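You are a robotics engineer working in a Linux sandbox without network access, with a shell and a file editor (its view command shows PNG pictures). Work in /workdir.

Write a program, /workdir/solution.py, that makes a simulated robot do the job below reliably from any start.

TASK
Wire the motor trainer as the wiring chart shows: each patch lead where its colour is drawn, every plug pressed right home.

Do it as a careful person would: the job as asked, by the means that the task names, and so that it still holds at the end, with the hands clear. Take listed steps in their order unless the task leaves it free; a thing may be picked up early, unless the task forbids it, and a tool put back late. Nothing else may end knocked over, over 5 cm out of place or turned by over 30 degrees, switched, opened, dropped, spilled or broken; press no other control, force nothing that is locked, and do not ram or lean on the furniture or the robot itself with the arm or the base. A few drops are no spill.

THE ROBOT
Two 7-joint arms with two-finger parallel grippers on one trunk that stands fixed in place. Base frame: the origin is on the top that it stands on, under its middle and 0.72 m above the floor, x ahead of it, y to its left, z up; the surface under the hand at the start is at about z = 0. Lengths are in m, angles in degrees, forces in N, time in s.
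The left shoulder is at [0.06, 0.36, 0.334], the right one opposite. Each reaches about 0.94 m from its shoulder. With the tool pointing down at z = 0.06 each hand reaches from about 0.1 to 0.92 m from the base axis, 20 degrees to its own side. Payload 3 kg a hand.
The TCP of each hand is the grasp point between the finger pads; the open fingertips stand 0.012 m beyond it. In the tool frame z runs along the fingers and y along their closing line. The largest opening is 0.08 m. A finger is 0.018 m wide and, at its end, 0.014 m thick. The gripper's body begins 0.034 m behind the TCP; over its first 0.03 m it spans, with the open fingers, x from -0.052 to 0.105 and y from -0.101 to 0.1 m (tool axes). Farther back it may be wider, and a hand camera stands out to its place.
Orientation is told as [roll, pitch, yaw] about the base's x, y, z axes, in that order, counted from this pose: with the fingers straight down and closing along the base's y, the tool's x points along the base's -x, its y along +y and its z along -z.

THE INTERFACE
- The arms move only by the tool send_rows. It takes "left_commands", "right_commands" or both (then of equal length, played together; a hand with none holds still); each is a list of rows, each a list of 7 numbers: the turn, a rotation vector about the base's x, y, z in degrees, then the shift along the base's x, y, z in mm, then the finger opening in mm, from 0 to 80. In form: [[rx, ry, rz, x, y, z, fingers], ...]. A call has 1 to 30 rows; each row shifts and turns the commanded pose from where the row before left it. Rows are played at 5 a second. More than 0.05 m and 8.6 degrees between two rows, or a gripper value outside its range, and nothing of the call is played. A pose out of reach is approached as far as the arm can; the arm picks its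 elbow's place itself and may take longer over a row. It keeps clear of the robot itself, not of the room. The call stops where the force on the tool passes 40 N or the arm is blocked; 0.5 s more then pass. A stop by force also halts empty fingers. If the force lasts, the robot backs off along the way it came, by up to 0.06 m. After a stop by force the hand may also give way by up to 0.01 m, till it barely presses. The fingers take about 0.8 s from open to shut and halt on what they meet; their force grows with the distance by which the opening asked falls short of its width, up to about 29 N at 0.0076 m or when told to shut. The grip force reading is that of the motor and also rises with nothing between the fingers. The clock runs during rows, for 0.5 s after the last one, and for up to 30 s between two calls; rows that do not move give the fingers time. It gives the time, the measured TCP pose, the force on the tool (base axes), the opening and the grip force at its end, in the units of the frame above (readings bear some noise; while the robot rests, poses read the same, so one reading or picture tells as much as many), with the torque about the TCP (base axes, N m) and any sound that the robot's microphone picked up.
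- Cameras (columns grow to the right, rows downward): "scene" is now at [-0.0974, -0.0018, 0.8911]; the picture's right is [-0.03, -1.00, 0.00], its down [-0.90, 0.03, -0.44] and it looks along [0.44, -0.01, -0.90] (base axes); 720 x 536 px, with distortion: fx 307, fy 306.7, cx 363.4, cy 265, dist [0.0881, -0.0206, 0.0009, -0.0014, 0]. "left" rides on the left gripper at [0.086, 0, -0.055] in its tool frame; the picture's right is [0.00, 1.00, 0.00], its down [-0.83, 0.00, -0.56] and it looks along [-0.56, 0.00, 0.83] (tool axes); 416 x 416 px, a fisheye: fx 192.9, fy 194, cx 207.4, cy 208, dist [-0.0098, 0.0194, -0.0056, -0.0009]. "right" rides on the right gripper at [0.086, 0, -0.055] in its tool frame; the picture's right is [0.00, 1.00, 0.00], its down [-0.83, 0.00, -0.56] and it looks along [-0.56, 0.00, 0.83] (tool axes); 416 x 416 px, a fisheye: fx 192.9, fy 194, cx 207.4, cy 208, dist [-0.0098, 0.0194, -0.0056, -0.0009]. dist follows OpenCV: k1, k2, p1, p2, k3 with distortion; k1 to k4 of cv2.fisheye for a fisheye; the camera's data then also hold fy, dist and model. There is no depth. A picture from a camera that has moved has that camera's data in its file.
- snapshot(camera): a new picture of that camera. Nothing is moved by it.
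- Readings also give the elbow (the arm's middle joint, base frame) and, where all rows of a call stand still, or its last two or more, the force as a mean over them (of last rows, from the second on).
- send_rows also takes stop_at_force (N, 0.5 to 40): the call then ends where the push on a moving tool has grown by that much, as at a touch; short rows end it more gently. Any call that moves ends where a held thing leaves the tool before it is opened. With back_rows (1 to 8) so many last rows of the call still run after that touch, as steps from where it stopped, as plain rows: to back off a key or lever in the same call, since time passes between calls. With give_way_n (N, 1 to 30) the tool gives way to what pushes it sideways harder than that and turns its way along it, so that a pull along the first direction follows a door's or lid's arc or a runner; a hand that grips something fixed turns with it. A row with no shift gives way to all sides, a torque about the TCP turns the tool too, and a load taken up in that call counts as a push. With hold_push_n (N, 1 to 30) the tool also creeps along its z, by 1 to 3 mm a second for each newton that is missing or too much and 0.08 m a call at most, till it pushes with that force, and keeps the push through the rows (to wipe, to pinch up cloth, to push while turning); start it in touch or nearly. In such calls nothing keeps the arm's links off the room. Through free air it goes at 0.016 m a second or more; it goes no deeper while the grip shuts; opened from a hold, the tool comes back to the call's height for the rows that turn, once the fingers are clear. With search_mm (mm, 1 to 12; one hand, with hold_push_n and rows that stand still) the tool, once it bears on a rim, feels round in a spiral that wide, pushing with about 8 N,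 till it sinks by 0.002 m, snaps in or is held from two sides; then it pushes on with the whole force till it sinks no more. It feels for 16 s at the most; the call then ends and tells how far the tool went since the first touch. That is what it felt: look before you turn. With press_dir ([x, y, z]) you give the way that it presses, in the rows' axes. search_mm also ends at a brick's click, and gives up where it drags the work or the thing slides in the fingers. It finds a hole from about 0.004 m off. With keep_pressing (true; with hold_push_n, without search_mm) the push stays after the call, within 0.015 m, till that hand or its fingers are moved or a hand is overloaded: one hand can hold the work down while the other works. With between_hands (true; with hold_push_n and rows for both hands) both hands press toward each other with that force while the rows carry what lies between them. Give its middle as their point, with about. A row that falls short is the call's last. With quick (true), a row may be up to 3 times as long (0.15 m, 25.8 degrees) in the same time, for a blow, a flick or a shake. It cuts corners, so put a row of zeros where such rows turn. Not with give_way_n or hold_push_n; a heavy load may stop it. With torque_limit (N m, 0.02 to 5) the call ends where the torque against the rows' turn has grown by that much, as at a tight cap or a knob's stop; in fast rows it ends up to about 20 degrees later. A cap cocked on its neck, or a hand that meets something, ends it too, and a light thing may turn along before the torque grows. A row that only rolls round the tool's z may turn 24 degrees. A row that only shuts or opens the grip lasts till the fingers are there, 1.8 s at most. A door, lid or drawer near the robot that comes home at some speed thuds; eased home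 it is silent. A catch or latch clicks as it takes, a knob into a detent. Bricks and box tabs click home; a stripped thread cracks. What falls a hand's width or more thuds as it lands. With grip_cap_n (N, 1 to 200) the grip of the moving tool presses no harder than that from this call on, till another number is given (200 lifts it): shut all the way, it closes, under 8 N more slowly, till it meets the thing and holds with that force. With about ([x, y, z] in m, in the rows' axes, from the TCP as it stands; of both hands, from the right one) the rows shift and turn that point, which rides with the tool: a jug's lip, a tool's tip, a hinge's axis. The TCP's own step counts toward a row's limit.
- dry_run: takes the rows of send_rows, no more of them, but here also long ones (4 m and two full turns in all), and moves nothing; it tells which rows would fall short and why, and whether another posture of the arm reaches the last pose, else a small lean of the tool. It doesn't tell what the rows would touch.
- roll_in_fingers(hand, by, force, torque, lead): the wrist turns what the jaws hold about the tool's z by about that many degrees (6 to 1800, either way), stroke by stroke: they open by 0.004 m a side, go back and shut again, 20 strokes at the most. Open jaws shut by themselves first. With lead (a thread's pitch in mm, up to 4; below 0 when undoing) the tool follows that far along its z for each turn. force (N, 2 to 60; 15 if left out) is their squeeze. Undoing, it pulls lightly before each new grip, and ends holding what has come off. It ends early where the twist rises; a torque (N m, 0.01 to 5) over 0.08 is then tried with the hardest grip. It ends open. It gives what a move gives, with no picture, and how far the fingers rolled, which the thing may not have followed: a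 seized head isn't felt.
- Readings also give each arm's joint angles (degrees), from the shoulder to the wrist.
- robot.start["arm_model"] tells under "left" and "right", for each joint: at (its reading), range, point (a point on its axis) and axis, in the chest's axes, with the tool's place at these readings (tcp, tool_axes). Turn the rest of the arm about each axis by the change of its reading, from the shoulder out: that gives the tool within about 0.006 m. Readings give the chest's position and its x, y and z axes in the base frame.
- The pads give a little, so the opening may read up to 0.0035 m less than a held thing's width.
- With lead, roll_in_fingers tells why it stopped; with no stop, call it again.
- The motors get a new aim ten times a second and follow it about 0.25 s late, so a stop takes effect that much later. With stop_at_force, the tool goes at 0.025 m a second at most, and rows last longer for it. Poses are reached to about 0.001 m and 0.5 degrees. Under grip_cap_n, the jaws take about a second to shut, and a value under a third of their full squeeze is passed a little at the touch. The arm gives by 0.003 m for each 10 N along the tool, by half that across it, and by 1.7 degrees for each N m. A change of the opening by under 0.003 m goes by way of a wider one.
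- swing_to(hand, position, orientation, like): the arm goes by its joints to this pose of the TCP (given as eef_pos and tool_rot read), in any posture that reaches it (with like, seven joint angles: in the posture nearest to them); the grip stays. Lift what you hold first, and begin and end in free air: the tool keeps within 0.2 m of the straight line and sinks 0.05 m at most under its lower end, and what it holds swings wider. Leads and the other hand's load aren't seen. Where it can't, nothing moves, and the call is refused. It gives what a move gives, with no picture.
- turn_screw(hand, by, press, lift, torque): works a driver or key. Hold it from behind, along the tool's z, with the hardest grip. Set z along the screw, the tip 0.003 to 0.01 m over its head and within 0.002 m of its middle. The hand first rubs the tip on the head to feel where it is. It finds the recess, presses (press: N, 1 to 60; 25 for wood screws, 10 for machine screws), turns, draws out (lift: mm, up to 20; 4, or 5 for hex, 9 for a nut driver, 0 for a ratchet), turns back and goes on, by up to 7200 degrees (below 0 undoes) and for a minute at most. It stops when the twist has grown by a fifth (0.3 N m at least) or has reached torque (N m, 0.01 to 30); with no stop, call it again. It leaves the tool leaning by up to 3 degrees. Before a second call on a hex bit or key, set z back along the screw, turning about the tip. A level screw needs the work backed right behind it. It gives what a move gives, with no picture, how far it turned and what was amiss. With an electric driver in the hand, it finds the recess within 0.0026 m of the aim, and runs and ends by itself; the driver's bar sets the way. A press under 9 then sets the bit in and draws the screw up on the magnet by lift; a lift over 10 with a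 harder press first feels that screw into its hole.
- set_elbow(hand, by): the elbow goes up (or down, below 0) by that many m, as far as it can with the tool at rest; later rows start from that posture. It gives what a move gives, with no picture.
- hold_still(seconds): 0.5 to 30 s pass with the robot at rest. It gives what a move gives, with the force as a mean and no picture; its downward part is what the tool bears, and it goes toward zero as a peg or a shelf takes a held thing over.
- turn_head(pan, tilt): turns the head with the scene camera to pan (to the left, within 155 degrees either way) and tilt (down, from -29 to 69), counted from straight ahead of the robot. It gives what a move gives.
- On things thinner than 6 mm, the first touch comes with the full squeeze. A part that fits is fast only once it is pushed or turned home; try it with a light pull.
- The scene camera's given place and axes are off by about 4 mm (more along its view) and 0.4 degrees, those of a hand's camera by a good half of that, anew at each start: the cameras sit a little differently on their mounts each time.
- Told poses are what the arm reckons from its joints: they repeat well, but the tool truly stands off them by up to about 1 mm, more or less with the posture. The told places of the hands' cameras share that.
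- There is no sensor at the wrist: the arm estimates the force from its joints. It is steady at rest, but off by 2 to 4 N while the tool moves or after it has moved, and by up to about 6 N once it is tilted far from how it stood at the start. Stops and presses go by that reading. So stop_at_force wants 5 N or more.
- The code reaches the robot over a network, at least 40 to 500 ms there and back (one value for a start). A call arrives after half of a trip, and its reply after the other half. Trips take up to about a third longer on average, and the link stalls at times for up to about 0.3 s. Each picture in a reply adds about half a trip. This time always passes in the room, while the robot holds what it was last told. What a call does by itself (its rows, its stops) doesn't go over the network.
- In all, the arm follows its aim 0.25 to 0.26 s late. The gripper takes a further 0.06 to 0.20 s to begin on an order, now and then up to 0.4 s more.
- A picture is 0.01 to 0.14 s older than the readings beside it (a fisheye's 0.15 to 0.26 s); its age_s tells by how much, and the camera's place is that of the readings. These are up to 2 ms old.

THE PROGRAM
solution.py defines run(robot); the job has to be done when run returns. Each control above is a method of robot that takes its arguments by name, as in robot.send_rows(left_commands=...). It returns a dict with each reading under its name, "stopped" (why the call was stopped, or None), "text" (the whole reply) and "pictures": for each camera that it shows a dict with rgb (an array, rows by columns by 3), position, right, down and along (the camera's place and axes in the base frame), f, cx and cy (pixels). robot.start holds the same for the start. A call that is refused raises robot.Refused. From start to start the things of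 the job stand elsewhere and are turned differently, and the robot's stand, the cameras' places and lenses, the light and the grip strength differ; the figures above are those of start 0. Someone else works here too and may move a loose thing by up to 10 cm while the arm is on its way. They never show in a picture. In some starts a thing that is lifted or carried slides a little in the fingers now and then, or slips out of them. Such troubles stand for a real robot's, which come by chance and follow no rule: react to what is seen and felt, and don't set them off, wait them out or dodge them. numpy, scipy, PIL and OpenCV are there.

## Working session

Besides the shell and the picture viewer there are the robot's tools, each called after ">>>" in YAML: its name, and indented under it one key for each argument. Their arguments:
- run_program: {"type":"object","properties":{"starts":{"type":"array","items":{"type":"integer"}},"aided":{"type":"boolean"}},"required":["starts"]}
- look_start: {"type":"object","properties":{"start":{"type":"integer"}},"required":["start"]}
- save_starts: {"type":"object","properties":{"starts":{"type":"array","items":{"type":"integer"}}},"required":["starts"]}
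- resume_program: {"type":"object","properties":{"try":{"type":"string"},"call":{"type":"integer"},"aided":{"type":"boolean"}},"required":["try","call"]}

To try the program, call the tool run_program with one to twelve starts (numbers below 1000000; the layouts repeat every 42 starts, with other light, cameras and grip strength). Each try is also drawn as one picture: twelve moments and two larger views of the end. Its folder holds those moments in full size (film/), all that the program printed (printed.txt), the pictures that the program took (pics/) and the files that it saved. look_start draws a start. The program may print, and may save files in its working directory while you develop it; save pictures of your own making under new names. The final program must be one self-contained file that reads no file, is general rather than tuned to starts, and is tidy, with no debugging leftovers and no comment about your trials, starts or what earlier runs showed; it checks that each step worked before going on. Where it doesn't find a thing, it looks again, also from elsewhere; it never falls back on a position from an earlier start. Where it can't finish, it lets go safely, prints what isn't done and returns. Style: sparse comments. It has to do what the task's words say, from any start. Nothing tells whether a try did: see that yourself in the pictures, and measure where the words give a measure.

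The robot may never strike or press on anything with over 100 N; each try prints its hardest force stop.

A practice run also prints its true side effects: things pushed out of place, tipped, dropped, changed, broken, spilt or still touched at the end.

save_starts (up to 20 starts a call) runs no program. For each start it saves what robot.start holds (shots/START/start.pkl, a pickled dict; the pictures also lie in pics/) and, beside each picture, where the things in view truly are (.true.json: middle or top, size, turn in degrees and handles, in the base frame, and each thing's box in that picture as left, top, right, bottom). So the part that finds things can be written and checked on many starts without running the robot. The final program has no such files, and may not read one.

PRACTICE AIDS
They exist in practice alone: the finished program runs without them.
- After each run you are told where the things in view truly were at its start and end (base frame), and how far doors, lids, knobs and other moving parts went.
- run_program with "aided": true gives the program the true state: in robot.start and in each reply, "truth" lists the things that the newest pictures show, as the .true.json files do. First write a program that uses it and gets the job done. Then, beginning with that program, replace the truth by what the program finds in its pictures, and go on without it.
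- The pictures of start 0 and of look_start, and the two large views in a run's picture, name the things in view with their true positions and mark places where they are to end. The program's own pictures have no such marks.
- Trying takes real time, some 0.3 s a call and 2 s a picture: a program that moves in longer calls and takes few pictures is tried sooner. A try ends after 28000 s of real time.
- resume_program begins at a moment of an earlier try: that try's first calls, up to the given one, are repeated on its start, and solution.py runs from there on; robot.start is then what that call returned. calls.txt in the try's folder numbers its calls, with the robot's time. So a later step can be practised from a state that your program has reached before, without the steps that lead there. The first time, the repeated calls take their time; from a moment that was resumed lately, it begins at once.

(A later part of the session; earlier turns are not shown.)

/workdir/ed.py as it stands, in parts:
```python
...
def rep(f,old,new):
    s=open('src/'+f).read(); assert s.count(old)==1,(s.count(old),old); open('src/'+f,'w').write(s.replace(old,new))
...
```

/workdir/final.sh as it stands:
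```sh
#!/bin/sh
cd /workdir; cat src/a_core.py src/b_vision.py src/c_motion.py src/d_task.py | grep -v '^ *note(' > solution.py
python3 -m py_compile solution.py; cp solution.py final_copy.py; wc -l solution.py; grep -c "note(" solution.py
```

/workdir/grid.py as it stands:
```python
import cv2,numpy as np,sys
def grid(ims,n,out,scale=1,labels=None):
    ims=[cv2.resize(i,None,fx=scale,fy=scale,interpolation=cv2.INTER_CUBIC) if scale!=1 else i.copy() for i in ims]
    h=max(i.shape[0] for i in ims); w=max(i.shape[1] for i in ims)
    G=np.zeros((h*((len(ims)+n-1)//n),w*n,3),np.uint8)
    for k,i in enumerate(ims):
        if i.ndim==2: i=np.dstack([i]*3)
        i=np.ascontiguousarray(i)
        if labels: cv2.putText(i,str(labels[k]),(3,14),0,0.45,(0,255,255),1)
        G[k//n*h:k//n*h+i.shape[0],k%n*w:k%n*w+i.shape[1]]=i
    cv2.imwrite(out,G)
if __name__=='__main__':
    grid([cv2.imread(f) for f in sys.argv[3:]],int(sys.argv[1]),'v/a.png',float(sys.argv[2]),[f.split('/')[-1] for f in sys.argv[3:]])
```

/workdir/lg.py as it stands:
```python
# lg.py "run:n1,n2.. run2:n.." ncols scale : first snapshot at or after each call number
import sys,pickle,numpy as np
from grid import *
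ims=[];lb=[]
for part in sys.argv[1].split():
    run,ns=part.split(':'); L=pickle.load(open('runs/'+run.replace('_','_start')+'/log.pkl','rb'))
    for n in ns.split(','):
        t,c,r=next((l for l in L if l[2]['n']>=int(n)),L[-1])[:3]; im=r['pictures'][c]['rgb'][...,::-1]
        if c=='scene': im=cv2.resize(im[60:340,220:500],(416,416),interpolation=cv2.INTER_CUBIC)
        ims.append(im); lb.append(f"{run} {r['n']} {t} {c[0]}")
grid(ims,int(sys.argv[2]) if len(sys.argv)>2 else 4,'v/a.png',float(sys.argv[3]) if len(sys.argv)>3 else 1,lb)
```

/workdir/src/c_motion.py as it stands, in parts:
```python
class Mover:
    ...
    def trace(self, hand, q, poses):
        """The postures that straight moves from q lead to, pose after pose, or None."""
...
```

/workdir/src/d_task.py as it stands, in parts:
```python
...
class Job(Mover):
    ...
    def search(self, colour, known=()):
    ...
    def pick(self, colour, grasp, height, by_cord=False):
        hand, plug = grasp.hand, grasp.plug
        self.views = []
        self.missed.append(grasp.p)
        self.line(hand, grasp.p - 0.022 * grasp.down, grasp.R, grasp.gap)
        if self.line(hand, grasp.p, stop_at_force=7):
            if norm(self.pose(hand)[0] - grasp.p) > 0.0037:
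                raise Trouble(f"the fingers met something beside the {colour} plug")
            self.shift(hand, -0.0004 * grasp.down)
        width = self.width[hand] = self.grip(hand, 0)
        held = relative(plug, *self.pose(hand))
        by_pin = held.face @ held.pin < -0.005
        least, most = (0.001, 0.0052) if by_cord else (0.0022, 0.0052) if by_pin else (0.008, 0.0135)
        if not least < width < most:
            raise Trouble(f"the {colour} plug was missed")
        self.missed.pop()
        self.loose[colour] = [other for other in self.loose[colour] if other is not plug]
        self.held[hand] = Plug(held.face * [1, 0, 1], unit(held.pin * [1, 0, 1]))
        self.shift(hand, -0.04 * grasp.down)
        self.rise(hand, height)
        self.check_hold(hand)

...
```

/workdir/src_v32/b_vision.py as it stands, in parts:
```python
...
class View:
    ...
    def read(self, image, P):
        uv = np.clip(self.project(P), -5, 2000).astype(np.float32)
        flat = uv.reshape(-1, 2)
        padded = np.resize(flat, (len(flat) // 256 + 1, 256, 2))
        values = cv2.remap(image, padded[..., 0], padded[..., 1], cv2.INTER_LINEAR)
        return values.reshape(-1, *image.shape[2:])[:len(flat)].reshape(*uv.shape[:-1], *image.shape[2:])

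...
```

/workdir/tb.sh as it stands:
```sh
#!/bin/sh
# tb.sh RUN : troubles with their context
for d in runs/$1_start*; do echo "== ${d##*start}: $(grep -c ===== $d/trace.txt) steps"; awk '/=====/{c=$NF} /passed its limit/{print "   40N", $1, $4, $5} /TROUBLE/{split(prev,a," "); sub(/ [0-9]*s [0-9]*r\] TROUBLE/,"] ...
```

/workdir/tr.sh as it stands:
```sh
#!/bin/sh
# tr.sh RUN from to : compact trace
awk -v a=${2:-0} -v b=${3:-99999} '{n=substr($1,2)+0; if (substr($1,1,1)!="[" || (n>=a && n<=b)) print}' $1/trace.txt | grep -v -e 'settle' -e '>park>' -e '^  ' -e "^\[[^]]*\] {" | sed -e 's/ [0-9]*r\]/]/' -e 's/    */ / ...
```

```bash
cd /workdir; sh tb.sh 044 30; sh tr.sh runs/044_start76 30 130 170 | grep -v park
```

```text
== 44: 25 steps
red [377] the fingers met something beside the red plug < pick>line
red [402] the fingers met something beside the red plug < pick>line
red [431] the fingers met something beside the red plug < pick>line
black [1123] the black plug did not go into socket GND < insert>go_over>travel><genexpr>
black [1207] the fingers met something over socket 0 V < plug_anew>take_seated>line
black [1272] the fingers met something over socket 0 V < plug_anew>take_seated>line
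== 45: 13 steps
== 56: 12 steps
== 60: 15 steps
green [381] the green plug was missed < pick>grip
== 76: 45 steps
red [57] the red plug was missed < pick>grip
blue [132] the blue plug was missed < pick>grip
blue [155] the blue plug was missed < pick>grip
blue [177] the blue plug was missed < pick>grip
blue [237] the blue plug was missed < pick>grip
blue [284] the blue plug was missed < pick>grip
blue [337] the blue plug was missed < pick>grip
blue [392] the blue plug was missed < pick>grip
blue [432] the held plug does not reach the trainer < plug_anew>insert>feel_home>line
green [582] the green plug was missed < pick>grip
red [605] the red plug was missed < pick>grip
yellow [787] the yellow plug was missed < pick>grip
yellow [863] the yellow plug was missed < pick>grip
red [965] the fingers met something beside the red plug < pick>line
black [1091] the black plug was missed < pick>grip
yellow [1229] the yellow plug was missed < pick>grip
yellow [1455] the yellow plug was missed < pick>grip
black [1504] the black plug was missed < pick>grip
yellow [1543] the fingers met something beside the yellow plug < pick>line
yellow [1641] the yellow plug was missed < pick>grip
yellow [1720] the yellow plug was missed < pick>grip
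== 77: 14 steps
red [402] no place for the hands to meet < pick>rise>line
== 79: 14 steps
== 81: 14 steps
[30 53s] study>measure_camera>swing>travel><genexpr> r [0.3677, 0.0098, 0.1502] [0, 20, -80] F [0.3, 1.8, -1.7] gap 0.0799 
[32 54s] snap 8 right study>measure_camera
[33 58s] study>survey>swing>travel><genexpr> r [0.3866, 0.2096, 0.1985] [4, 11, -18] F [0.3, 0.7, -1.4] gap 0.0799 
[35 58s] snap 9 right study>survey
[36 64s] study>survey>swing>travel><genexpr> r [0.3631, -0.1732, 0.1921] [-4, 17, 21] F [1.6, 1.1, -2.0] gap 0.0799 
[38 64s] snap 10 right study>survey
[39 68s] choose>locate>survey>swing>travel><genexpr> r [0.4795, 0.1121, 0.1664] [7, 10, -42] F [0.0, -0.2, 0.8] gap 0.0799 
[41 69s] snap 11 right choose>locate>survey
[44 80s] choose>locate>survey>swing>travel><genexpr> l [0.4579, 0.2917, 0.2478] [-15, 6, -41] F [1.7, -3.3, 0.2] gap 0.0799 
[45 82s] choose>locate>survey>swing>travel><genexpr> l [0.4672, 0.2047, 0.1671] [-19, 6, -52] F [0.4, -1.6, -1.8] gap 0.0799 
[47 84s] snap 12 left choose>locate>survey
[48 88s] choose><genexpr>>lies_on>swing>travel><genexpr> l [0.5193, 0.1179, 0.0824] [4, 0, -22] F [1.4, 0.0, 0.6] gap 0.0799 
[50 88s] snap 13 left choose><genexpr>>lies_on
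[50 88s] CROSS black 1.5 red 1
[50 88s] ===== red
[50 88s] red [(([0.3986, 0.22  , 0.0056]), ([-0.9907,  0.1356, -0.006 ]), 0.76), (([0.3942, 0.1906, 0.007 ]), ([-0.9878,  0.1472,  0.0514]), 0.75)]
[50 88s] cost 1.1523955191499993 +12
[51 91s] aim_at>go_above>grip l [0.5192, 0.1183, 0.0823] [4, -1, -22] F [1.3, -0.3, 0.3] gap 0.0148 
[52 93s] aim_at>go_above>swing>travel><genexpr> l [0.3854, 0.192, 0.0742] [0, 3, -9] F [3.7, -0.3, 1.7] gap 0.0148 
[54 94s] snap 14 left aim_at
[55 95s] pick>line l [0.3835, 0.1915, 0.0365] [0, 2, -9] F [-0.1, -0.2, -0.2] gap 0.0148 
[56 97s] pick>line l [0.383, 0.1926, 0.0145] [0, 2, -9] F [1.4, -0.1, 0.4] gap 0.0148 
[57 98s] pick>grip l [0.3828, 0.1926, 0.0141] [0, 2, -9] F [1.0, -0.2, 0.7] gap 0.0022 
[57 98s] TROUBLE the red plug was missed
[58 100s] recover>withdraw>grip l [0.3828, 0.1926, 0.014] [0, 2, -9] F [1.1, -0.3, 0.9] gap 0.0104 
[59 102s] recover>withdraw>ease>line l [0.3845, 0.1918, 0.0642] [0, 2, -9] F [2.1, -0.7, 0.5] gap 0.0104 
[60 113s] recover>withdraw>rise>ease>line l [0.3839, 0.1923, 0.301] [0, 2, -9] F [1.3, -3.3, -2.8] gap 0.0104 
[61 114s] recover>withdraw>grip l [0.3839, 0.1923, 0.3008] [0, 2, -9] F [1.3, -3.3, -2.8] gap 0.0788 
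[64 122s] choose>locate>survey>swing>travel><genexpr> r [0.2936, -0.7626, 0.4474] [8, -2, -38] F [0.9, 0.4, -0.9] gap 0.0799 
[65 125s] choose>locate>survey>swing>travel><genexpr> r [0.3903, -0.1201, 0.2633] [6, 1, 0] F [0.2, 1.0, -0.5] gap 0.0799 
[66 127s] choose>locate>survey>swing>travel><genexpr> r [0.2868, -0.0414, 0.1817] [4, 1, 3] F [0.0, 0.4, -1.7] gap 0.0799 
[68 128s] snap 15 right choose>locate>survey
[69 131s] choose>locate>survey>swing>travel><genexpr> r [0.203, 0.0028, 0.16] [-16, 0, -22] F [0.0, 0.9, -1.8] gap 0.0799 
[71 132s] snap 16 right choose>locate>survey
[71 132s] ===== blue
[71 132s] blue [(([ 0.1954, -0.0354,  0.0085]), ([-0.7731,  0.6253,  0.1063]), 0.79), (([ 0.214 , -0.0127,  0.0075]), ([-0.7875,  0.612 ,  0.0728]), 0.79)]
[71 132s] cost 1.0622045142265257 M2
[72 135s] aim_at>go_above>grip r [0.2033, 0.0027, 0.16] [-16, 0, -22] F [-0.4, 0.8, -1.8] gap 0.0152 
[73 136s] aim_at>go_above>swing>travel><genexpr> r [0.2086, -0.0083, 0.073] [0, 4, -38] F [-0.2, 0.2, -0.1] gap 0.0152 
[75 138s] snap 17 right aim_at
[76 139s] pick>line r [0.2057, -0.0053, 0.0352] [0, 2, -38] F [0.4, 0.8, 0.0] gap 0.0152 
[77 141s] pick>line r [0.2052, -0.0053, 0.0132] [0, 2, -38] F [1.4, 0.7, 1.1] gap 0.0152 
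[78 142s] pick>grip r [0.2051, -0.0051, 0.0134] [0, 2, -38] F [1.4, 1.1, 1.1] gap 0.0026 
[79 143s] pick>line r [0.2057, -0.0063, 0.0534] [0, 2, -38] F [-1.0, 0.8, -1.8] gap 0.0026 
[80 147s] pick>rise>line r [0.2057, -0.0067, 0.44] [0, 2, -38] F [-0.5, 2.3, -2.7] gap 0.0026 
[81 152s] hand_over>swing>travel><genexpr> r [0.3965, 0.0153, 0.429] [29, -31, 70] F [-0.2, -1.1, -2.4] gap 0.0026 
[82 154s] hand_over>grip l [0.2074, 0.8944, 0.4129] [-2, 4, 61] F [-0.5, -1.7, 1.8] gap 0.0255 
[83 157s] hand_over>swing>travel><genexpr> l [0.4453, 0.1354, 0.492] [-55, 25, -3] F [-0.9, -1.6, -0.9] gap 0.0255 
[84 158s] hand_over>swing>travel><genexpr> l [0.4093, 0.0985, 0.4809] [-55, 25, -4] F [-1.7, -2.2, 1.0] gap 0.0255 
[86 159s] snap 18 left hand_over
[86 159s] in hand [-0.0002  0.0005  0.0305] 0.8085804358605687
[86 159s] roll -135
[87 162s] hand_over>line l [0.411, 0.082, 0.4958] [-22, 55, 43] F [-1.2, -1.5, -2.8] gap 0.0255 
[88 163s] hand_over>line l [0.4073, 0.0631, 0.4684] [-22, 55, 42] F [-1.3, -3.0, 0.1] gap 0.0255 
[89 165s] hand_over>line l [0.4044, 0.0452, 0.4413] [-22, 55, 42] F [-0.8, -1.8, -0.7] gap 0.0255 
[90 166s] hand_over>grip l [0.4041, 0.0452, 0.4417] [-22, 55, 43] F [-1.9, -2.0, -0.2] gap 0.0107 
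[91 168s] hand_over>grip r [0.3966, 0.0151, 0.4289] [29, -31, 70] F [1.1, -0.1, -1.6] gap 0.0226 
[92 171s] hand_over>ease>line r [0.4149, -0.0205, 0.4738] [29, -31, 70] F [-0.4, 0.5, -1.8] gap 0.0226 
[93 173s] hand_over>travel><genexpr> r [0.3923, -0.2148, 0.5088] [27, -24, 50] F [1.2, 0.8, -1.9] gap 0.0226 
[94 177s] hand_over>travel><genexpr> r [0.2075, -0.8948, 0.4125] [3, 4, -61] F [0.8, 1.1, -1.4] gap 0.0226 
[95 182s] insert>trail>travel><genexpr> l [0.4387, -0.3419, 0.4397] [-1, -30, -60] F [-1.8, -1.5, -0.8] gap 0.0107 
[96 188s] insert>trail>through l [0.3495, -0.0953, 0.1257] [0, 0, -60] F [1.0, -0.6, -1.6] gap 0.0107 
[97 190s] insert>trail>through l [0.3374, -0.0642, 0.1369] [0, 0, -60] F [1.2, -3.1, -0.8] gap 0.0107 
[98 191s] insert>feel_home>line l [0.3387, -0.0643, 0.0862] [0, 0, -60] F [-0.2, -2.0, 0.4] gap 0.0107 
[99 191s] snap 19 left insert>feel_home
[100 193s] insert>feel_home>line l [0.3274, -0.0549, 0.0862] [0, 0, -60] F [0.8, -1.6, 2.1] gap 0.0107 
[101 196s] insert>feel_home>line l [0.3283, -0.0556, 0.0737] [0, 0, -60] F [1.6, -1.2, 2.2] gap 0.0107 the force on the tool changed by as much as was asked; the 
[102 197s] insert>feel_home>line l [0.3279, -0.0545, 0.081] [0, 0, -60] F [0.5, 0.0, -0.4] gap 0.0107 
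[103 198s] insert>feel_home>line l [0.3272, -0.0732, 0.0846] [0, 0, -60] F [1.2, -2.8, -0.3] gap 0.0107 
[104 200s] insert>feel_home>line l [0.3281, -0.0736, 0.0737] [0, 0, -60] F [-0.9, -2.5, -1.8] gap 0.0107 the force on the tool changed by as much as was asked; the c
[105 201s] insert>feel_home>line l [0.3282, -0.0725, 0.0812] [0, 0, -60] F [-0.4, -0.8, -0.4] gap 0.0107 
[105 201s] felt [0.0017 0.0017]
[106 202s] insert>press>line l [0.3384, -0.0645, 0.0793] [0, 0, -60] F [0.4, -1.6, 1.3] gap 0.0107 
[107 206s] insert>press>line l [0.3376, -0.0642, 0.0579] [0, 0, -60] F [0.6, -1.3, 1.0] gap 0.0107 heard: snap the force on the tool changed by as much as was asked; the 
[107 206s] short [-0.001 0.0001  0.0002] True
[108 208s] insert>let_go>grip l [0.3387, -0.0641, 0.0577] [0, 0, -60] F [0.7, -1.7, 1.0] gap 0.0196 
[109 210s] insert>let_go>ease>line l [0.3384, -0.0639, 0.0824] [0, 0, -60] F [1.4, -0.1, 1.5] gap 0.0196 
[110 212s] insert>let_go>ease>line l [0.3241, -0.0383, 0.1172] [0, 0, -60] F [1.3, -2.1, -0.4] gap 0.0196 
[111 219s] insert>let_go>rise>ease>line l [0.3234, -0.0379, 0.2651] [0, 0, -60] F [-0.6, -1.7, -0.5] gap 0.0196 
[113 220s] snap 20 left insert>let_go
[114 223s] choose>locate>survey>swing>travel><genexpr> l [0.4472, -0.2511, 0.1769] [-5, 1, 0] F [0.3, -0.5, -0.4] gap 0.0196 
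[116 224s] snap 21 left choose>locate>survey
[119 235s] choose>locate>survey>swing>travel><genexpr> r [0.4786, -0.3201, 0.3364] [7, 19, -12] F [1.0, 0.2, -2.5] gap 0.0226 
[120 237s] choose>locate>survey>swing>travel><genexpr> r [0.5013, -0.2924, 0.1491] [12, 28, -2] F [-0.1, 1.6, -1.1] gap 0.0226 
[122 238s] snap 22 right choose>locate>survey
[123 241s] choose><genexpr>>lies_on>swing>travel><genexpr> r [0.4695, -0.2654, 0.0776] [2, 7, -17] F [0.3, 1.6, -1.4] gap 0.0226 
[125 242s] snap 23 right choose><genexpr>>lies_on
[125 242s] CROSS orange 3 blue 1
[125 242s] ===== blue
[125 242s] blue [(([ 0.408 , -0.2642,  0.0085]), ([ 0.4089, -0.8825, -0.2323]), 0.67)]
[125 242s] cost 1.388839390794756 A
[126 245s] aim_at>go_above>swing>travel><genexpr> r [0.4672, -0.2616, 0.1954] [7, 3, 29] F [0.5, 0.1, -2.4] gap 0.0226 
[127 247s] aim_at>go_above>swing>travel><genexpr> r [0.4191, -0.2892, 0.072] [0, -8, 115] F [0.4, 0.3, -2.3] gap 0.0226 
[129 248s] snap 24 right aim_at
[130 250s] pick>line r [0.4143, -0.2788, 0.0362] [0, -8, 115] F [-0.2, 0.1, -0.3] gap 0.0226 
```

```bash
cd /workdir && python3 - <<'EOF'
import glob,re
from collections import Counter
for d in sorted(glob.glob('runs/0[34]*_start*')):
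    try: T=open(d+'/trace.txt').read().split('\n')
    except: continue
    if d[5:8] in ('033','034','035','036','037','040'): continue
    out={'l':[], 'r':[]}; body={'l':[], 'r':[]}
    for i,l in enumerate(T):
        m=re.search(r'(\S*pick>grip) (\w) .*gap ([-\d.]+)',l)
        if m: out[m.group(2)].append(('c' if 'drag' in m.group(1) else '')+str(round(float(m.group(3))*1e4))+('!' if 'TROUBLE' in T[i+1] else ''))
        m=re.search(r'hand_over>grip (\w) .*gap ([-\d.]+)',l)
        if m and float(m.group(2))<0.015: body[m.group(1)].append(round(float(m.group(2))*1e4))
    print(d[5:],*(f"{h}: {' '.join(k+('x%d'%n if n>1 else '') for k,n in sorted(Counter(v).items()))} | {sorted(set(body[h]))}" for h,v in out.items()),sep='   ')
EOF
```

```text
030_start26   l:  | []   r:  | []
031_start26   l:  | []   r:  | []
032_start26   l:  | []   r:  | []
038_start17   l: 112 24x7 28 | [108, 116]   r: 104x2 24x4 28 | [108, 112, 116]
038_start28   l: 105x2 23x2 25x2 27 | [109, 111, 113, 115]   r: 105x2 23x4 25x3 | [109, 113, 115]
038_start29   l: 0! 24x3 26x2 | [106, 108, 113]   r: 106 24x8 | [108, 110, 113, 115]
038_start31   l: 25x5 | [109, 112, 115]   r: 25x6 28 | [109, 112, 118]
038_start32   l: 0! 101 104 106 108 18! 24x6 25x2 | [108, 111, 115]   r: 104 24x3 25x2 27 | [108, 109, 111, 112, 113, 115]
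038_start33   l: 23x3 26x2 | [109, 116]   r: 23x3 26x4 | [106, 109, 116]
039_start34   l: 107 26x2 27x4 29x2 | [111, 117]   r: 105 112 26x2 27x2 | [111, 112, 116, 117]
039_start35   l: 106 27x6 | [108, 110, 112, 118]   r: 27x7 | [110, 112, 114, 118]
039_start36   l: 109 23x5 26 | [107, 109, 112, 114]   r: 23x3 26x3 | [109, 112, 114]
039_start37   l: 108 24x3 26x2 c22 | [110, 115, 118]   r: 106 24x2 26x3 29 | [110, 113, 115]
039_start39   l: 24x8 | [108, 111, 114]   r: 105 24x7 c24 | [108, 114, 117]
039_start43   l: 25x2 29x4 | [112, 115, 119]   r: 108 112 25x3 29x3 | [112]
039_start50   l: 106x2 25x4 29 | [108, 110, 112, 114, 116]   r: 104 25x6 27x2 | [108, 110, 116]
041_start0   l:  | []   r:  | []
041_start1   l:  | []   r:  | []
041_start2   l:  | []   r:  | []
041_start35   l:  | []   r:  | []
041_start37   l:  | []   r:  | []
041_start4   l:  | []   r:  | []
042_start0   l: 26 c22 c26 | [107, 115]   r: 26x2 30 c107! | [111]
042_start1   l: 25x2 c20 c22x2 | [109, 115]   r: 25 28 c20 c25 | [112]
042_start2   l: 25x2 27 c15 c21 | [108, 109]   r: 25 27 | [108, 109, 115]
042_start35   l: 27x2 c0! c27 | [110]   r: 27 c21 c23 c29 | [110, 116]
042_start37   l: 24x2 | [115]   r: 26 29 c24x2 | [108, 110]
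042_start4   l: 25x2 c53! | [107, 109, 113]   r: 25x3 c107! c19 c21x2 | [109, 126]
043_start0   l: 26 30x2 | [107]   r: 26x3 | [111, 115]
043_start1   l: 25x3 | [115]   r: 25x2 28 | [109]
043_start35   l: 27x4 | [114]   r: 27 | [110, 114, 116]
043_start37   l: 26x2 | [110, 115]   r: 24x2 26 | [110]
044_start44   l: 23x3 25x4 | [109, 111, 113, 115]   r: 23x5 25x2 | [109, 111, 113, 115]
044_start45   l: 24x4 26 | [108, 112, 114]   r: 106 24x5 26x2 | [110, 117]
044_start56   l: 27x5 | [110, 112, 115, 119]   r: 27x5 29 31 | [112, 115]
044_start60   l: 25x6 | [107, 110, 112]   r: 105x2 105! 25x6 | [110, 112, 115]
044_start76   l: 104x2 107x2 22!x8 26x3 c19 | [107]   r: 0! 104x4 107x4 22!x9 26 c19 | [107, 115]
044_start77   l: 108 27x7 | [111, 114, 117]   r: 27x6 | [111, 117]
044_start79   l: 25x3 26 27 | [109, 110, 116, 117]   r: 104 25x6 26 | [108, 112, 116]
044_start81   l: 105 25x5 28 | [109, 112, 115]   r: 105 25x6 | [109, 112, 115]
```

```bash
cd /workdir && python3 - <<'EOF'
from ed import *
rep('d_task.py','''        least, most = (0.001, 0.0052) if by_cord else (0.0022, 0.0052) if by_pin else (0.008, 0.0135)
''','''        least, most = (0.001, 0.0052) if by_cord or by_pin else (0.008, 0.0135)
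''')
EOF
sh tr.sh runs/044_start76 405 440 170 | grep -v park; echo; sh tr.sh runs/044_start44 1020 1130 150 | grep -e felt -e short -e ===== -e TROUBLE -e snap -e cost
```

```text
[405 794s] snap 66 right choose>locate>survey
[405 794s] ===== blue
[405 794s] blue [(([ 0.3411, -0.185 ,  0.0158]), ([-0.5856, -0.7801,  0.2203]), 0.68)]
[405 794s] cost 2.7289037882340943 A
[406 797s] plug_anew>take_seated>grip r [0.3563, -0.1208, 0.1584] [-20, 6, -11] F [-1.6, 2.2, -0.9] gap 0.02 
[407 799s] plug_anew>take_seated>go_over>travel><genexpr> r [0.3381, -0.0638, 0.136] [0, 0, 45] F [-1.3, 1.5, 0.1] gap 0.02 
[408 800s] plug_anew>take_seated>line r [0.3372, -0.0643, 0.096] [0, 0, 45] F [-1.5, 2.9, -0.5] gap 0.02 
[409 803s] plug_anew>take_seated>line r [0.3376, -0.0644, 0.0578] [0, 0, 45] F [-0.9, 2.3, -0.8] gap 0.02 
[410 804s] plug_anew>take_seated>grip r [0.3372, -0.0642, 0.0588] [0, 0, 45] F [-1.6, 2.0, 1.5] gap 0.0111 
[411 806s] plug_anew>pull>line r [0.3376, -0.0639, 0.0883] [0, 0, 45] F [-1.5, 1.5, -2.1] gap 0.0107 heard: pop 
[412 809s] plug_anew>rise>line r [0.3369, -0.0642, 0.4399] [0, 0, 45] F [-0.4, 3.2, -2.7] gap 0.0107 
[413 812s] plug_anew>insert>trail>travel><genexpr> r [0.4386, -0.342, 0.4397] [0, 0, -45] F [-0.2, 4.1, -2.0] gap 0.0107 
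[414 819s] plug_anew>insert>trail>through r [0.3491, -0.0945, 0.1257] [0, 0, -45] F [-0.5, 2.6, -1.8] gap 0.0111 
[415 821s] plug_anew>insert>trail>through r [0.3374, -0.0634, 0.1366] [0, 0, -45] F [0.5, 3.3, -1.8] gap 0.0111 
[416 822s] plug_anew>insert>feel_home>line r [0.3365, -0.0639, 0.086] [0, 0, -45] F [0.4, 2.0, -1.5] gap 0.0111 
[417 822s] snap 67 right plug_anew>insert>feel_home
[418 824s] plug_anew>insert>feel_home>line r [0.3434, -0.0521, 0.0856] [0, 0, -45] F [0.1, 1.3, -1.3] gap 0.0111 
[419 826s] plug_anew>insert>feel_home>line r [0.3438, -0.052, 0.0763] [0, 0, -45] F [-0.5, 2.9, -1.6] gap 0.0111 the force on the tool changed by as much as was asked; th
[420 827s] plug_anew>insert>feel_home>line r [0.3433, -0.0516, 0.0838] [0, 0, -45] F [-0.1, 1.7, -2.2] gap 0.0111 
[421 828s] plug_anew>insert>feel_home>line r [0.326, -0.0554, 0.0848] [0, 0, -45] F [0.4, 2.3, -3.0] gap 0.0111 
[422 830s] plug_anew>insert>feel_home>line r [0.3255, -0.055, 0.0763] [0, 0, -45] F [0.2, 3.4, -2.8] gap 0.0111 the force on the tool changed by as much as was asked; the
[423 831s] plug_anew>insert>feel_home>line r [0.3259, -0.0551, 0.0835] [0, 0, -45] F [-0.1, 3.5, -2.9] gap 0.0111 
[423 831s] felt [0.0043 0.0043]
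[424 832s] plug_anew>insert>press>line r [0.3364, -0.0637, 0.0823] [0, 0, -45] F [-1.1, 5.3, -2.5] gap 0.0111 
[425 835s] plug_anew>insert>press>line r [0.3367, -0.0637, 0.0762] [0, 0, -45] F [-1.7, 3.0, 2.7] gap 0.0111 the force on the tool changed by as much as was asked; the 
[425 835s] short [-0.0004  0.0004  0.0159] False
[426 852s] plug_anew>insert>press r [0.3395, -0.0566, 0.0654] [1, -1, -44] F [-2.1, 4.8, 4.4] gap 0.0107 
[426 852s] short [0.0024 0.0075 0.0051] False
[427 855s] plug_anew>insert>press>line r [0.3389, -0.0566, 0.0498] [1, -1, -44] F [-4.2, 4.4, 12.3] gap 0.0107 
[427 855s] short [ 0.0018  0.0075 -0.0105] False
[428 857s] plug_anew>insert>press>pull>line r [0.3389, -0.058, 0.0774] [1, -1, -44] F [0.1, 2.9, -2.3] gap 0.0104 
[429 858s] plug_anew>insert>feel_home>line r [0.3369, -0.0654, 0.0826] [0, 0, -45] F [-1.6, 3.6, -2.4] gap 0.0104 
[430 858s] snap 68 right plug_anew>insert>feel_home
[431 859s] plug_anew>insert>feel_home>line r [0.3434, -0.0532, 0.0825] [0, 0, -45] F [-1.8, 3.0, -2.4] gap 0.0104 
[432 863s] plug_anew>insert>feel_home>line r [0.3442, -0.053, 0.0602] [0, 0, -45] F [-0.9, 1.9, -0.3] gap 0.0104 
[432 863s] TROUBLE the held plug does not reach the trainer
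[433 867s] recover>put_down>travel><genexpr> r [0.1827, -0.0259, 0.1202] [0, 30, -37] F [-1.5, 2.7, -2.3] gap 0.0104 
[434 869s] recover>put_down>through r [0.1831, -0.0259, 0.0522] [0, 30, -37] F [-0.8, 2.7, -1.4] gap 0.0104 
[435 870s] recover>put_down>line r [0.1831, -0.0255, 0.0367] [0, 30, -37] F [0.1, 2.2, -1.0] gap 0.0104 
[436 871s] recover>put_down>let_go>grip r [0.1829, -0.026, 0.0367] [0, 30, -37] F [0.7, 2.0, -2.1] gap 0.0196 
[437 873s] recover>put_down>let_go>ease>line r [0.1828, -0.0261, 0.0623] [0, 30, -37] F [1.3, 0.4, -3.2] gap 0.0196 
[438 877s] recover>put_down>let_go>rise>ease>line r [0.1825, -0.0263, 0.1404] [0, 30, -37] F [-0.9, 1.9, -2.4] gap 0.0196 
[440 878s] snap 69 right recover>put_down>let_go

[1020 1709s] snap 153 right insert>feel_home
[1026 1719s] felt [-0.0042 -0.0042]
[1029 1731s] snap 154 right insert
[1031 1735s] short [-0.0003 -0.0003  0.0044] False
[1032 1737s] short [-0.0003 -0.0001  0.0041] False
[1037 1745s] snap 155 right insert>feel_home
[1043 1754s] felt [-0.0043 -0.0041]
[1045 1758s] short [-0. 0.0005  0.0035] False
[1046 1760s] short [-0. 0.0005  0.0032] False
[1049 1762s] snap 156 right insert>feel_home
[1055 1772s] felt [-0.0042 -0.0043]
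[1058 1780s] snap 157 right insert
[1060 1784s] short [-0.0001  0.0008  0.0045] False
[1061 1786s] short [-0.0001  0.0008  0.0041] False
[1064 1788s] snap 158 right insert>feel_home
[1070 1798s] felt [-0.004  -0.0042]
[1073 1810s] snap 159 right insert
[1075 1814s] short [0.0001 0.0008 0.0044] False
[1076 1816s] short [0.0001 0.0008 0.0042] False
[1081 1824s] snap 160 right insert>feel_home
[1087 1833s] felt [-0.0041 -0.0043]
[1089 1837s] short [-0.0002 -0.0001  0.0051] False
[1090 1839s] short [-0. 0. 0.0033] False
[1093 1841s] snap 161 right insert>feel_home
[1099 1851s] felt [-0.0043 -0.0042]
[1102 1859s] snap 162 right insert
[1104 1863s] short [-0.0002 -0.0001  0.0041] False
[1105 1864s] short [-0.0002 -0.0001  0.0032] False
[1108 1866s] snap 163 right insert>feel_home
[1114 1876s] felt [-0.0042 -0.0044]
[1117 1888s] snap 164 right insert
[1119 1893s] short [-0.0003 -0.0003  0.004 ] False
[1120 1894s] insert>press>line r [0.3808, 0.042, 0.0529] [0, 0, 90] F [-1.8, 0.7, -0.3] gap 0.0109 heard: snap the force on the tool changed by as muc
[1120 1894s] short [-0.0003  0.0002  0.0013] True
[1123 1901s] TROUBLE the black plug did not go into socket GND
```

```bash
cd /workdir && sh tr.sh runs/044_start44 940 1020 150 | grep -e felt -e short -e ===== -e TROUBLE -e snap -e cost -e 'in hand' -e 'hand_over>grip'; python3 lg.py "044_44:985,1000,1020,1029,1049,1073,1102,1117" 4 0.9
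```

```text
[941 1569s] short [ 0.0005 -0.0005  0.0164] False
[942 1587s] short [-0.0018 -0.0011  0.0018] False
[943 1589s] plug_anew>insert>press>line l [0.3845, 0.0955, 0.0591] [1, 0, -135] F [2.9, 2.0, 3.5] gap 0.0107 heard: snap the force on the tool changed
[943 1589s] short [-0.0014 -0.0014  0.0006] True
[949 1602s] snap 142 left plug_anew>insert>let_go
[952 1605s] snap 143 left inspect
[955 1608s] snap 144 left inspect
[958 1611s] snap 145 left inspect
[961 1616s] snap 146 left choose>locate>survey
[964 1618s] snap 147 left choose>locate>survey
[964 1618s] ===== black
[964 1618s] cost 1.2692360024007567 GND
[968 1623s] snap 148 left aim_at
[976 1635s] hand_over>grip r [0.2078, -0.8941, 0.4127] [2, 4, -61] F [-2.9, -2.7, -0.2] gap 0.0265 
[980 1640s] snap 149 right hand_over
[980 1640s] in hand [-0.0006 -0.0021 -0.2179] 0.3525908097350818
[984 1646s] hand_over>grip r [0.3632, 0.0378, 0.1524] [32, 49, -38] F [-3.1, -6.0, 1.2] gap 0.0115 
[985 1648s] hand_over>grip l [0.3588, 0.0699, 0.1371] [-21, -40, -76] F [2.0, 0.6, 2.0] gap 0.0225 
[992 1664s] snap 150 right insert>feel_home
[998 1674s] felt [-0.0044 -0.0043]
[1000 1677s] short [ 0.0006 -0.0003  0.0151] False
[1001 1680s] short [-0.0001 -0.0007  0.0056] False
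[1002 1682s] short [-0.0001 -0.0004  0.0049] False
[1005 1684s] snap 151 right insert>feel_home
[1011 1693s] felt [-0.0041 -0.0041]
[1014 1702s] snap 152 right insert
[1016 1705s] short [-0.0004 -0.0006  0.0051] False
[1017 1707s] short [-0.0003 -0.0005  0.0049] False
[1020 1709s] snap 153 right insert>feel_home
```

View /workdir/v/a.png

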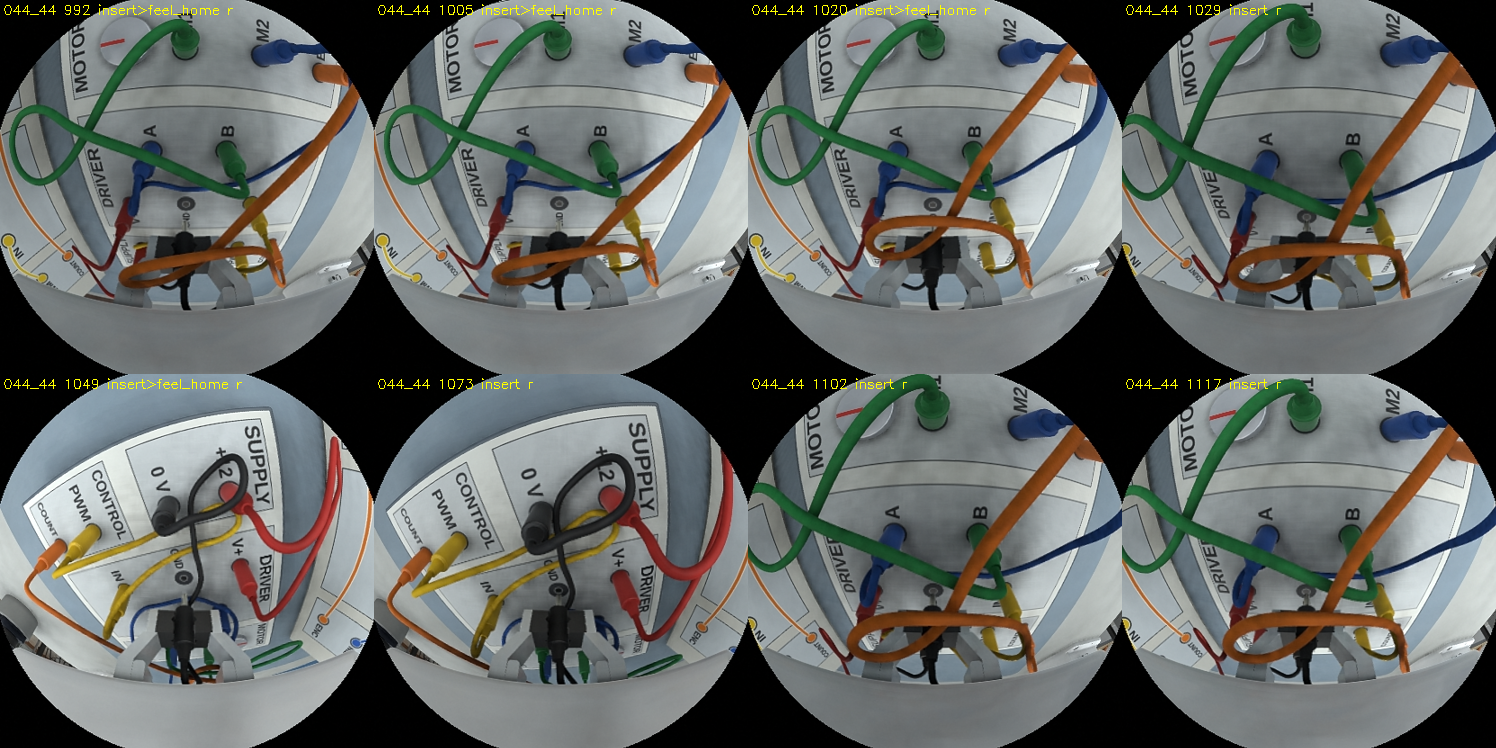

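```bash
cd /workdir && python3 - <<'EOF'
import glob,re,numpy as np
from collections import defaultdict
B=defaultdict(list)
for d in sorted(glob.glob('runs/03[89]_start*')+glob.glob('runs/044_start*')):
    T=open(d+'/trace.txt').read().split('\n'); felt=None; first=False; res=None
    for l in T:
        if 'hand_over>grip' in l or 'plug_anew>pull' in l: first=True
        m=re.search(r'felt \[\s*([-\d.]+)\s+([-\d.]+)',l)
        if m:
            if first: res=[min(float(m.group(1)),float(m.group(2))),0,d[5:]]; B[round(res[0]*1000)].append(res)
            first=False
        if 'press>pull' in l and res: res[1]+=1
for k in sorted(B): print(k,len(B[k]),[r[1] for r in B[k] if r[1]])
EOF
sh tr.sh runs/044_start44 1124 1290 150 | grep -e felt -e short -e ===== -e TROUBLE -e cost -e take_seated -e 'black \['; sh tr.sh runs/044_start77 395 412 170
```

```text
-4 3 [9, 9]
-3 16 []
-2 34 [3, 6]
-1 64 [1, 3, 2, 1, 1, 3]
0 64 [3, 2]
1 44 [1, 8, 3]
2 31 [2, 3, 1, 2, 1]
3 7 [3]
4 2 [1]
6 1 []
[1153 1956s] ===== black
[1153 1956s] black [(([0.4554, 0.1552, 0.0056]), ([ 0.8816, -0.472 ,  0.0012]), 0.54)]
[1153 1956s] cost inf None
[1154 1959s] plug_anew>take_seated>grip l [0.5255, 0.0807, 0.1736] [18, 5, -14] F [1.3, 1.8, 0.8] gap 0.0204 
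[1155 1961s] plug_anew>take_seated>go_over>travel><genexpr> l [0.5137, 0.0889, 0.1953] [12, 8, -30] F [1.6, -0.3, -0.1] gap 0.0204 
[1156 1964s] plug_anew>take_seated>go_over>travel><genexpr> l [0.3866, 0.097, 0.136] [0, 0, -120] F [-0.8, 0.5, -0.5] gap 0.0204 
[1157 1965s] plug_anew>take_seated>line l [0.386, 0.0967, 0.0957] [0, 0, -120] F [0.6, 1.9, 0.9] gap 0.0204 
[1158 1967s] plug_anew>take_seated>line l [0.3863, 0.0961, 0.059] [0, 0, -120] F [1.4, 0.0, 3.6] gap 0.0206 
[1159 1968s] plug_anew>take_seated>grip l [0.3856, 0.0969, 0.0588] [0, 0, -120] F [1.1, -0.6, 4.5] gap 0.0107 
[1172 1994s] felt [0.0025 0.0026]
[1174 1997s] short [ 0.0007 -0.0008  0.0157] False
[1175 2002s] short [0.0016 0.0013 0.0023] False
[1176 2003s] short [0.0016 0.0012 0.0027] False
[1185 2013s] felt [0.0023 0.0023]
[1190 2024s] short [ 0.0005 -0.0006  0.0158] False
[1191 2028s] short [0.0018 0.0016 0.0003] True
[1203 2046s] ===== black
[1203 2046s] black [(([0.3252, 0.1823, 0.0054]), ([0.983 , 0.1837, 0.0003]), 0.73)]
[1203 2046s] cost inf None
[1204 2048s] plug_anew>take_seated>grip l [0.354, 0.1731, 0.1713] [-2, 13, -15] F [1.5, 1.4, 0.6] gap 0.0197 
[1205 2051s] plug_anew>take_seated>go_over>travel><genexpr> l [0.3864, 0.0974, 0.1361] [0, 0, -120] F [0.3, 0.6, 2.7] gap 0.0197 
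[1206 2052s] plug_anew>take_seated>line l [0.3856, 0.0966, 0.0961] [0, 0, -120] F [0.3, -0.1, -0.1] gap 0.0197 
[1207 2054s] plug_anew>take_seated>line l [0.3872, 0.0959, 0.0675] [0, 0, -120] F [1.5, 0.6, 7.5] gap 0.0197 the force on the tool changed by as much 
[1207 2054s] TROUBLE the fingers met something over socket 0 V
[1219 2081s] ===== black
[1219 2081s] black [(([0.3246, 0.1831, 0.0056]), ([0.9804, 0.1972, 0.0009]), 0.75)]
[1219 2081s] cost inf None
[1220 2083s] plug_anew>take_seated>grip l [0.3867, 0.1853, 0.1611] [-22, 11, -54] F [2.0, 1.7, 1.0] gap 0.0262 
[1221 2084s] plug_anew>take_seated>go_over>travel><genexpr> l [0.4042, 0.1734, 0.1775] [-13, 12, -47] F [1.1, 1.7, 0.7] gap 0.0262 
[1222 2086s] plug_anew>take_seated>go_over>travel><genexpr> l [0.3865, 0.0972, 0.1358] [0, 0, -30] F [-1.6, 1.3, 0.9] gap 0.0262 
[1223 2087s] plug_anew>take_seated>line l [0.3855, 0.097, 0.0953] [0, 0, -30] F [0.0, 0.9, 1.2] gap 0.0262 
[1224 2089s] plug_anew>take_seated>line l [0.3861, 0.0969, 0.0585] [0, 0, -30] F [-0.8, 0.2, 2.4] gap 0.0262 
[1225 2090s] plug_anew>take_seated>grip l [0.3863, 0.0973, 0.0587] [0, 0, -30] F [1.4, 2.1, 1.8] gap 0.0111 
[1238 2115s] felt [0.0026 0.0024]
[1240 2119s] short [0.0008 0.0006 0.0003] True
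[1267 2159s] ===== black
[1267 2159s] black [(([0.3555, 0.1647, 0.0069]), ([ 0.9269, -0.3723,  0.0475]), 0.48)]
[1267 2159s] cost inf None
[1268 2161s] plug_anew>take_seated>grip l [0.4493, 0.1909, 0.1739] [-11, 8, -8] F [1.8, 2.0, -0.7] gap 0.0256 
[1269 2164s] plug_anew>take_seated>go_over>travel><genexpr> l [0.4183, 0.146, 0.1773] [-3, 3, -21] F [0.2, 0.4, 2.2] gap 0.0256 
[1270 2165s] plug_anew>take_seated>go_over>travel><genexpr> l [0.3865, 0.0975, 0.136] [0, 0, -30] F [-0.2, 1.7, -0.1] gap 0.0256 
[1271 2166s] plug_anew>take_seated>line l [0.3858, 0.0966, 0.0964] [0, 0, -30] F [-1.2, 0.7, 1.5] gap 0.0256 
[1272 2168s] plug_anew>take_seated>line l [0.3874, 0.0966, 0.0654] [0, 0, -30] F [1.3, 1.0, 4.2] gap 0.0256 the force on the tool changed by as much a
[1272 2168s] TROUBLE the fingers met something over socket 0 V
[395 767s] aim_at>go_above>swing>travel><genexpr> l [0.1422, 0.0405, 0.0747] [0, 8, -160] F [2.0, 0.5, 1.3] gap 0.015 
[397 768s] snap 62 left aim_at
[398 770s] pick>line l [0.1427, 0.0407, 0.0363] [0, 7, -160] F [1.1, 0.2, 1.1] gap 0.015 
[399 772s] pick>line l [0.142, 0.0404, 0.0143] [0, 7, -160] F [1.2, 2.1, 1.6] gap 0.015 
[400 773s] pick>grip l [0.1421, 0.0404, 0.0144] [0, 7, -160] F [1.1, 1.9, 1.5] gap 0.0027 
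[401 774s] pick>line l [0.1434, 0.0405, 0.0546] [0, 7, -160] F [1.0, -0.7, 0.6] gap 0.0027 
[402 776s] pick>rise>line l [0.1434, 0.0404, 0.1199] [0, 7, -160] F [2.0, 0.2, -0.1] gap 0.0027 
[402 776s] TROUBLE no place for the hands to meet
[403 808s] recover>put_down>travel><genexpr> l [0.2991, 0.1449, 0.2411] [0, 7, -160] F [0.1, 1.0, 0.1] gap 0.0027 
[404 812s] recover>put_down>travel><genexpr> l [0.1992, -0.0549, 0.1194] [0, 8, -74] F [2.8, -0.4, 1.4] gap 0.0027 
[405 814s] recover>put_down>through l [0.1997, -0.0546, 0.0297] [0, 8, -73] F [0.3, 0.5, 0.6] gap 0.0027 
[406 816s] recover>put_down>line l [0.2, -0.0544, 0.015] [0, 8, -73] F [1.3, -0.5, 1.8] gap 0.0027 
[407 817s] recover>put_down>let_go>grip l [0.1999, -0.0544, 0.0151] [0, 8, -73] F [1.6, -0.7, 1.7] gap 0.0195 
[408 819s] recover>put_down>let_go>ease>line l [0.1993, -0.0543, 0.0397] [0, 8, -73] F [1.7, -0.5, 1.4] gap 0.0195 
[409 824s] recover>put_down>let_go>rise>ease>line l [0.1996, -0.0543, 0.1399] [0, 8, -73] F [1.6, 0.4, 2.9] gap 0.0195 
[411 825s] snap 63 left recover>put_down>let_go
[412 827s] recover>shed>grip l [0.1995, -0.0544, 0.1398] [0, 8, -73] F [1.8, 1.0, 2.8] gap 0.0792 
```

```bash
cd /workdir && sh tr.sh runs/044_start44 0 1600 150 | grep -e ===== -e 'trail>through' -e 'go_over>travel' -e 'draw_in>line' -e '^[^>]*\] [a-z]* \[((' -e cost -e TROUBLE| sed -e 's/ F \[.*//' | tail -75; python3 lg.py "044_44:1153,1165,1195,1203,1228,1245,1267,1290" 4 0.9
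```

```text
[793 1322s] cost 1.0493683864399947 COUNT
[818 1366s] insert>draw_in>line l [0.2911, 0.0969, 0.1355] [0, 0, -60]
[874 1447s] ===== black
[874 1447s] cost inf None
[876 1452s] plug_anew>take_seated>go_over>travel><genexpr> l [0.3744, -0.0354, 0.1947] [-1, -2, -79]
[877 1454s] plug_anew>take_seated>go_over>travel><genexpr> l [0.386, 0.0978, 0.1358] [0, 0, -120]
[884 1475s] plug_anew>insert>trail>through l [0.3865, 0.0974, 0.1298] [0, 0, 45]
[885 1476s] plug_anew>insert>trail>through l [0.3865, 0.0978, 0.1368] [0, 0, 45]
[931 1556s] plug_anew>insert>go_over>travel><genexpr> l [0.3865, 0.097, 0.1362] [0, 0, -135]
[964 1618s] ===== black
[964 1618s] black [(([0.376 , 0.2154, 0.005 ]), ([-0.7954,  0.6061,  0.0046]), 0.65)]
[964 1618s] cost 1.2692360024007567 GND
[990 1663s] insert>draw_in>line r [0.3812, 0.0409, 0.1363] [0, 0, 90]
[1035 1744s] insert>go_over>travel><genexpr> r [0.3815, 0.0416, 0.1355] [0, 0, -105]
[1079 1822s] insert>go_over>travel><genexpr> r [0.3815, 0.0418, 0.1363] [0, 0, 90]
[1123 1901s] insert>go_over>travel><genexpr> r [0.381, 0.0411, 0.1358] [0, 0, -105]
[1123 1901s] TROUBLE the black plug did not go into socket GND
[1153 1956s] ===== black
[1153 1956s] black [(([0.4554, 0.1552, 0.0056]), ([ 0.8816, -0.472 ,  0.0012]), 0.54)]
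[1153 1956s] cost inf None
[1155 1961s] plug_anew>take_seated>go_over>travel><genexpr> l [0.5137, 0.0889, 0.1953] [12, 8, -30]
[1156 1964s] plug_anew>take_seated>go_over>travel><genexpr> l [0.3866, 0.097, 0.136] [0, 0, -120]
[1163 1984s] plug_anew>insert>trail>through l [0.3866, 0.0977, 0.1301] [0, 0, 45]
[1164 1985s] plug_anew>insert>trail>through l [0.3865, 0.0979, 0.1367] [0, 0, 45]
[1203 2046s] ===== black
[1203 2046s] black [(([0.3252, 0.1823, 0.0054]), ([0.983 , 0.1837, 0.0003]), 0.73)]
[1203 2046s] cost inf None
[1205 2051s] plug_anew>take_seated>go_over>travel><genexpr> l [0.3864, 0.0974, 0.1361] [0, 0, -120]
[1207 2054s] TROUBLE the fingers met something over socket 0 V
[1219 2081s] ===== black
[1219 2081s] black [(([0.3246, 0.1831, 0.0056]), ([0.9804, 0.1972, 0.0009]), 0.75)]
[1219 2081s] cost inf None
[1221 2084s] plug_anew>take_seated>go_over>travel><genexpr> l [0.4042, 0.1734, 0.1775] [-13, 12, -47]
[1222 2086s] plug_anew>take_seated>go_over>travel><genexpr> l [0.3865, 0.0972, 0.1358] [0, 0, -30]
[1229 2105s] plug_anew>insert>trail>through l [0.3871, 0.0978, 0.1306] [0, 0, 45]
[1230 2106s] plug_anew>insert>trail>through l [0.3868, 0.0976, 0.1363] [0, 0, 45]
[1267 2159s] ===== black
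[1267 2159s] black [(([0.3555, 0.1647, 0.0069]), ([ 0.9269, -0.3723,  0.0475]), 0.48)]
[1267 2159s] cost inf None
[1269 2164s] plug_anew>take_seated>go_over>travel><genexpr> l [0.4183, 0.146, 0.1773] [-3, 3, -21]
[1270 2165s] plug_anew>take_seated>go_over>travel><genexpr> l [0.3865, 0.0975, 0.136] [0, 0, -30]
[1272 2168s] TROUBLE the fingers met something over socket 0 V
[1295 2208s] ===== black
[1295 2208s] black [(([0.356 , 0.1658, 0.0066]), ([ 0.9503, -0.311 ,  0.0108]), 0.48)]
[1295 2208s] cost inf None
[1299 2219s] plug_anew>take_seated>go_over>travel><genexpr> r [0.3782, -0.2428, 0.4525] [-10, -8, 1]
[1300 2222s] plug_anew>take_seated>go_over>travel><genexpr> r [0.3864, 0.0978, 0.1357] [0, 0, 30]
[1307 2240s] plug_anew>insert>trail>through r [0.3875, 0.0978, 0.1304] [0, 0, 60]
[1308 2241s] plug_anew>insert>trail>through r [0.3873, 0.0978, 0.1371] [0, 0, 60]
[1337 2286s] ===== black
[1337 2286s] black [(([0.3492, 0.1695, 0.0055]), ([ 0.9722, -0.224 , -0.068 ]), 0.5)]
[1337 2286s] cost inf None
[1341 2298s] plug_anew>take_seated>go_over>travel><genexpr> r [0.378, -0.2433, 0.4529] [-10, -8, 1]
[1342 2300s] plug_anew>take_seated>go_over>travel><genexpr> r [0.3863, 0.0976, 0.1356] [0, 0, 30]
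[1349 2318s] plug_anew>insert>trail>through r [0.3876, 0.0974, 0.1303] [0, 0, 60]
[1350 2319s] plug_anew>insert>trail>through r [0.3873, 0.0976, 0.137] [0, 0, 60]
[1373 2354s] ===== black
[1373 2354s] black [(([0.3634, 0.2005, 0.0055]), ([-0.9313,  0.3617, -0.0422]), 0.88)]
[1373 2354s] cost 1.5872859863542301 GND
[1399 2397s] insert>draw_in>line l [0.3802, 0.0409, 0.1359] [0, 0, 45]
[1420 2437s] press_again>take_seated>go_over>travel><genexpr> r [0.3945, -0.2848, 0.2457] [-5, 3, 92]
[1421 2438s] press_again>take_seated>go_over>travel><genexpr> r [0.3811, -0.0643, 0.1354] [0, 0, 150]
[1433 2460s] press_again>take_seated>go_over>travel><genexpr> r [0.3552, -0.0027, 0.1358] [0, 0, -105]
[1445 2485s] press_again>take_seated>go_over>travel><genexpr> r [0.3371, -0.0647, 0.1356] [0, 0, 45]
[1457 2508s] press_again>take_seated>go_over>travel><genexpr> r [0.403, -0.0025, 0.1359] [0, 0, -135]
[1471 2536s] press_again>take_seated>go_over>travel><genexpr> l [0.4083, 0.2946, 0.259] [4, -2, -38]
[1472 2538s] press_again>take_seated>go_over>travel><genexpr> l [0.4245, 0.0971, 0.1355] [0, 0, -60]
[1484 2562s] press_again>take_seated>go_over>travel><genexpr> l [0.4245, 0.0412, 0.1359] [0, 0, 120]
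[1496 2584s] press_again>take_seated>go_over>travel><genexpr> l [0.3281, 0.097, 0.1361] [0, 0, -120]
[1508 2607s] press_again>take_seated>go_over>travel><genexpr> l [0.3285, 0.0412, 0.1355] [0, 0, 105]
[1523 2635s] press_again>take_seated>go_over>travel><genexpr> r [0.3003, -0.7213, 0.4458] [3, -3, -27]
[1524 2637s] press_again>take_seated>go_over>travel><genexpr> r [0.3946, -0.0948, 0.1965] [-1, -1, 78]
[1525 2638s] press_again>take_seated>go_over>travel><genexpr> r [0.2928, -0.0652, 0.1358] [0, 0, 90]
[1548 2686s] press_again>take_seated>go_over>travel><genexpr> l [0.3417, 0.6986, 0.2767] [-4, -6, 9]
[1549 2689s] press_again>take_seated>go_over>travel><genexpr> l [0.2902, 0.0972, 0.136] [0, 0, -60]
```

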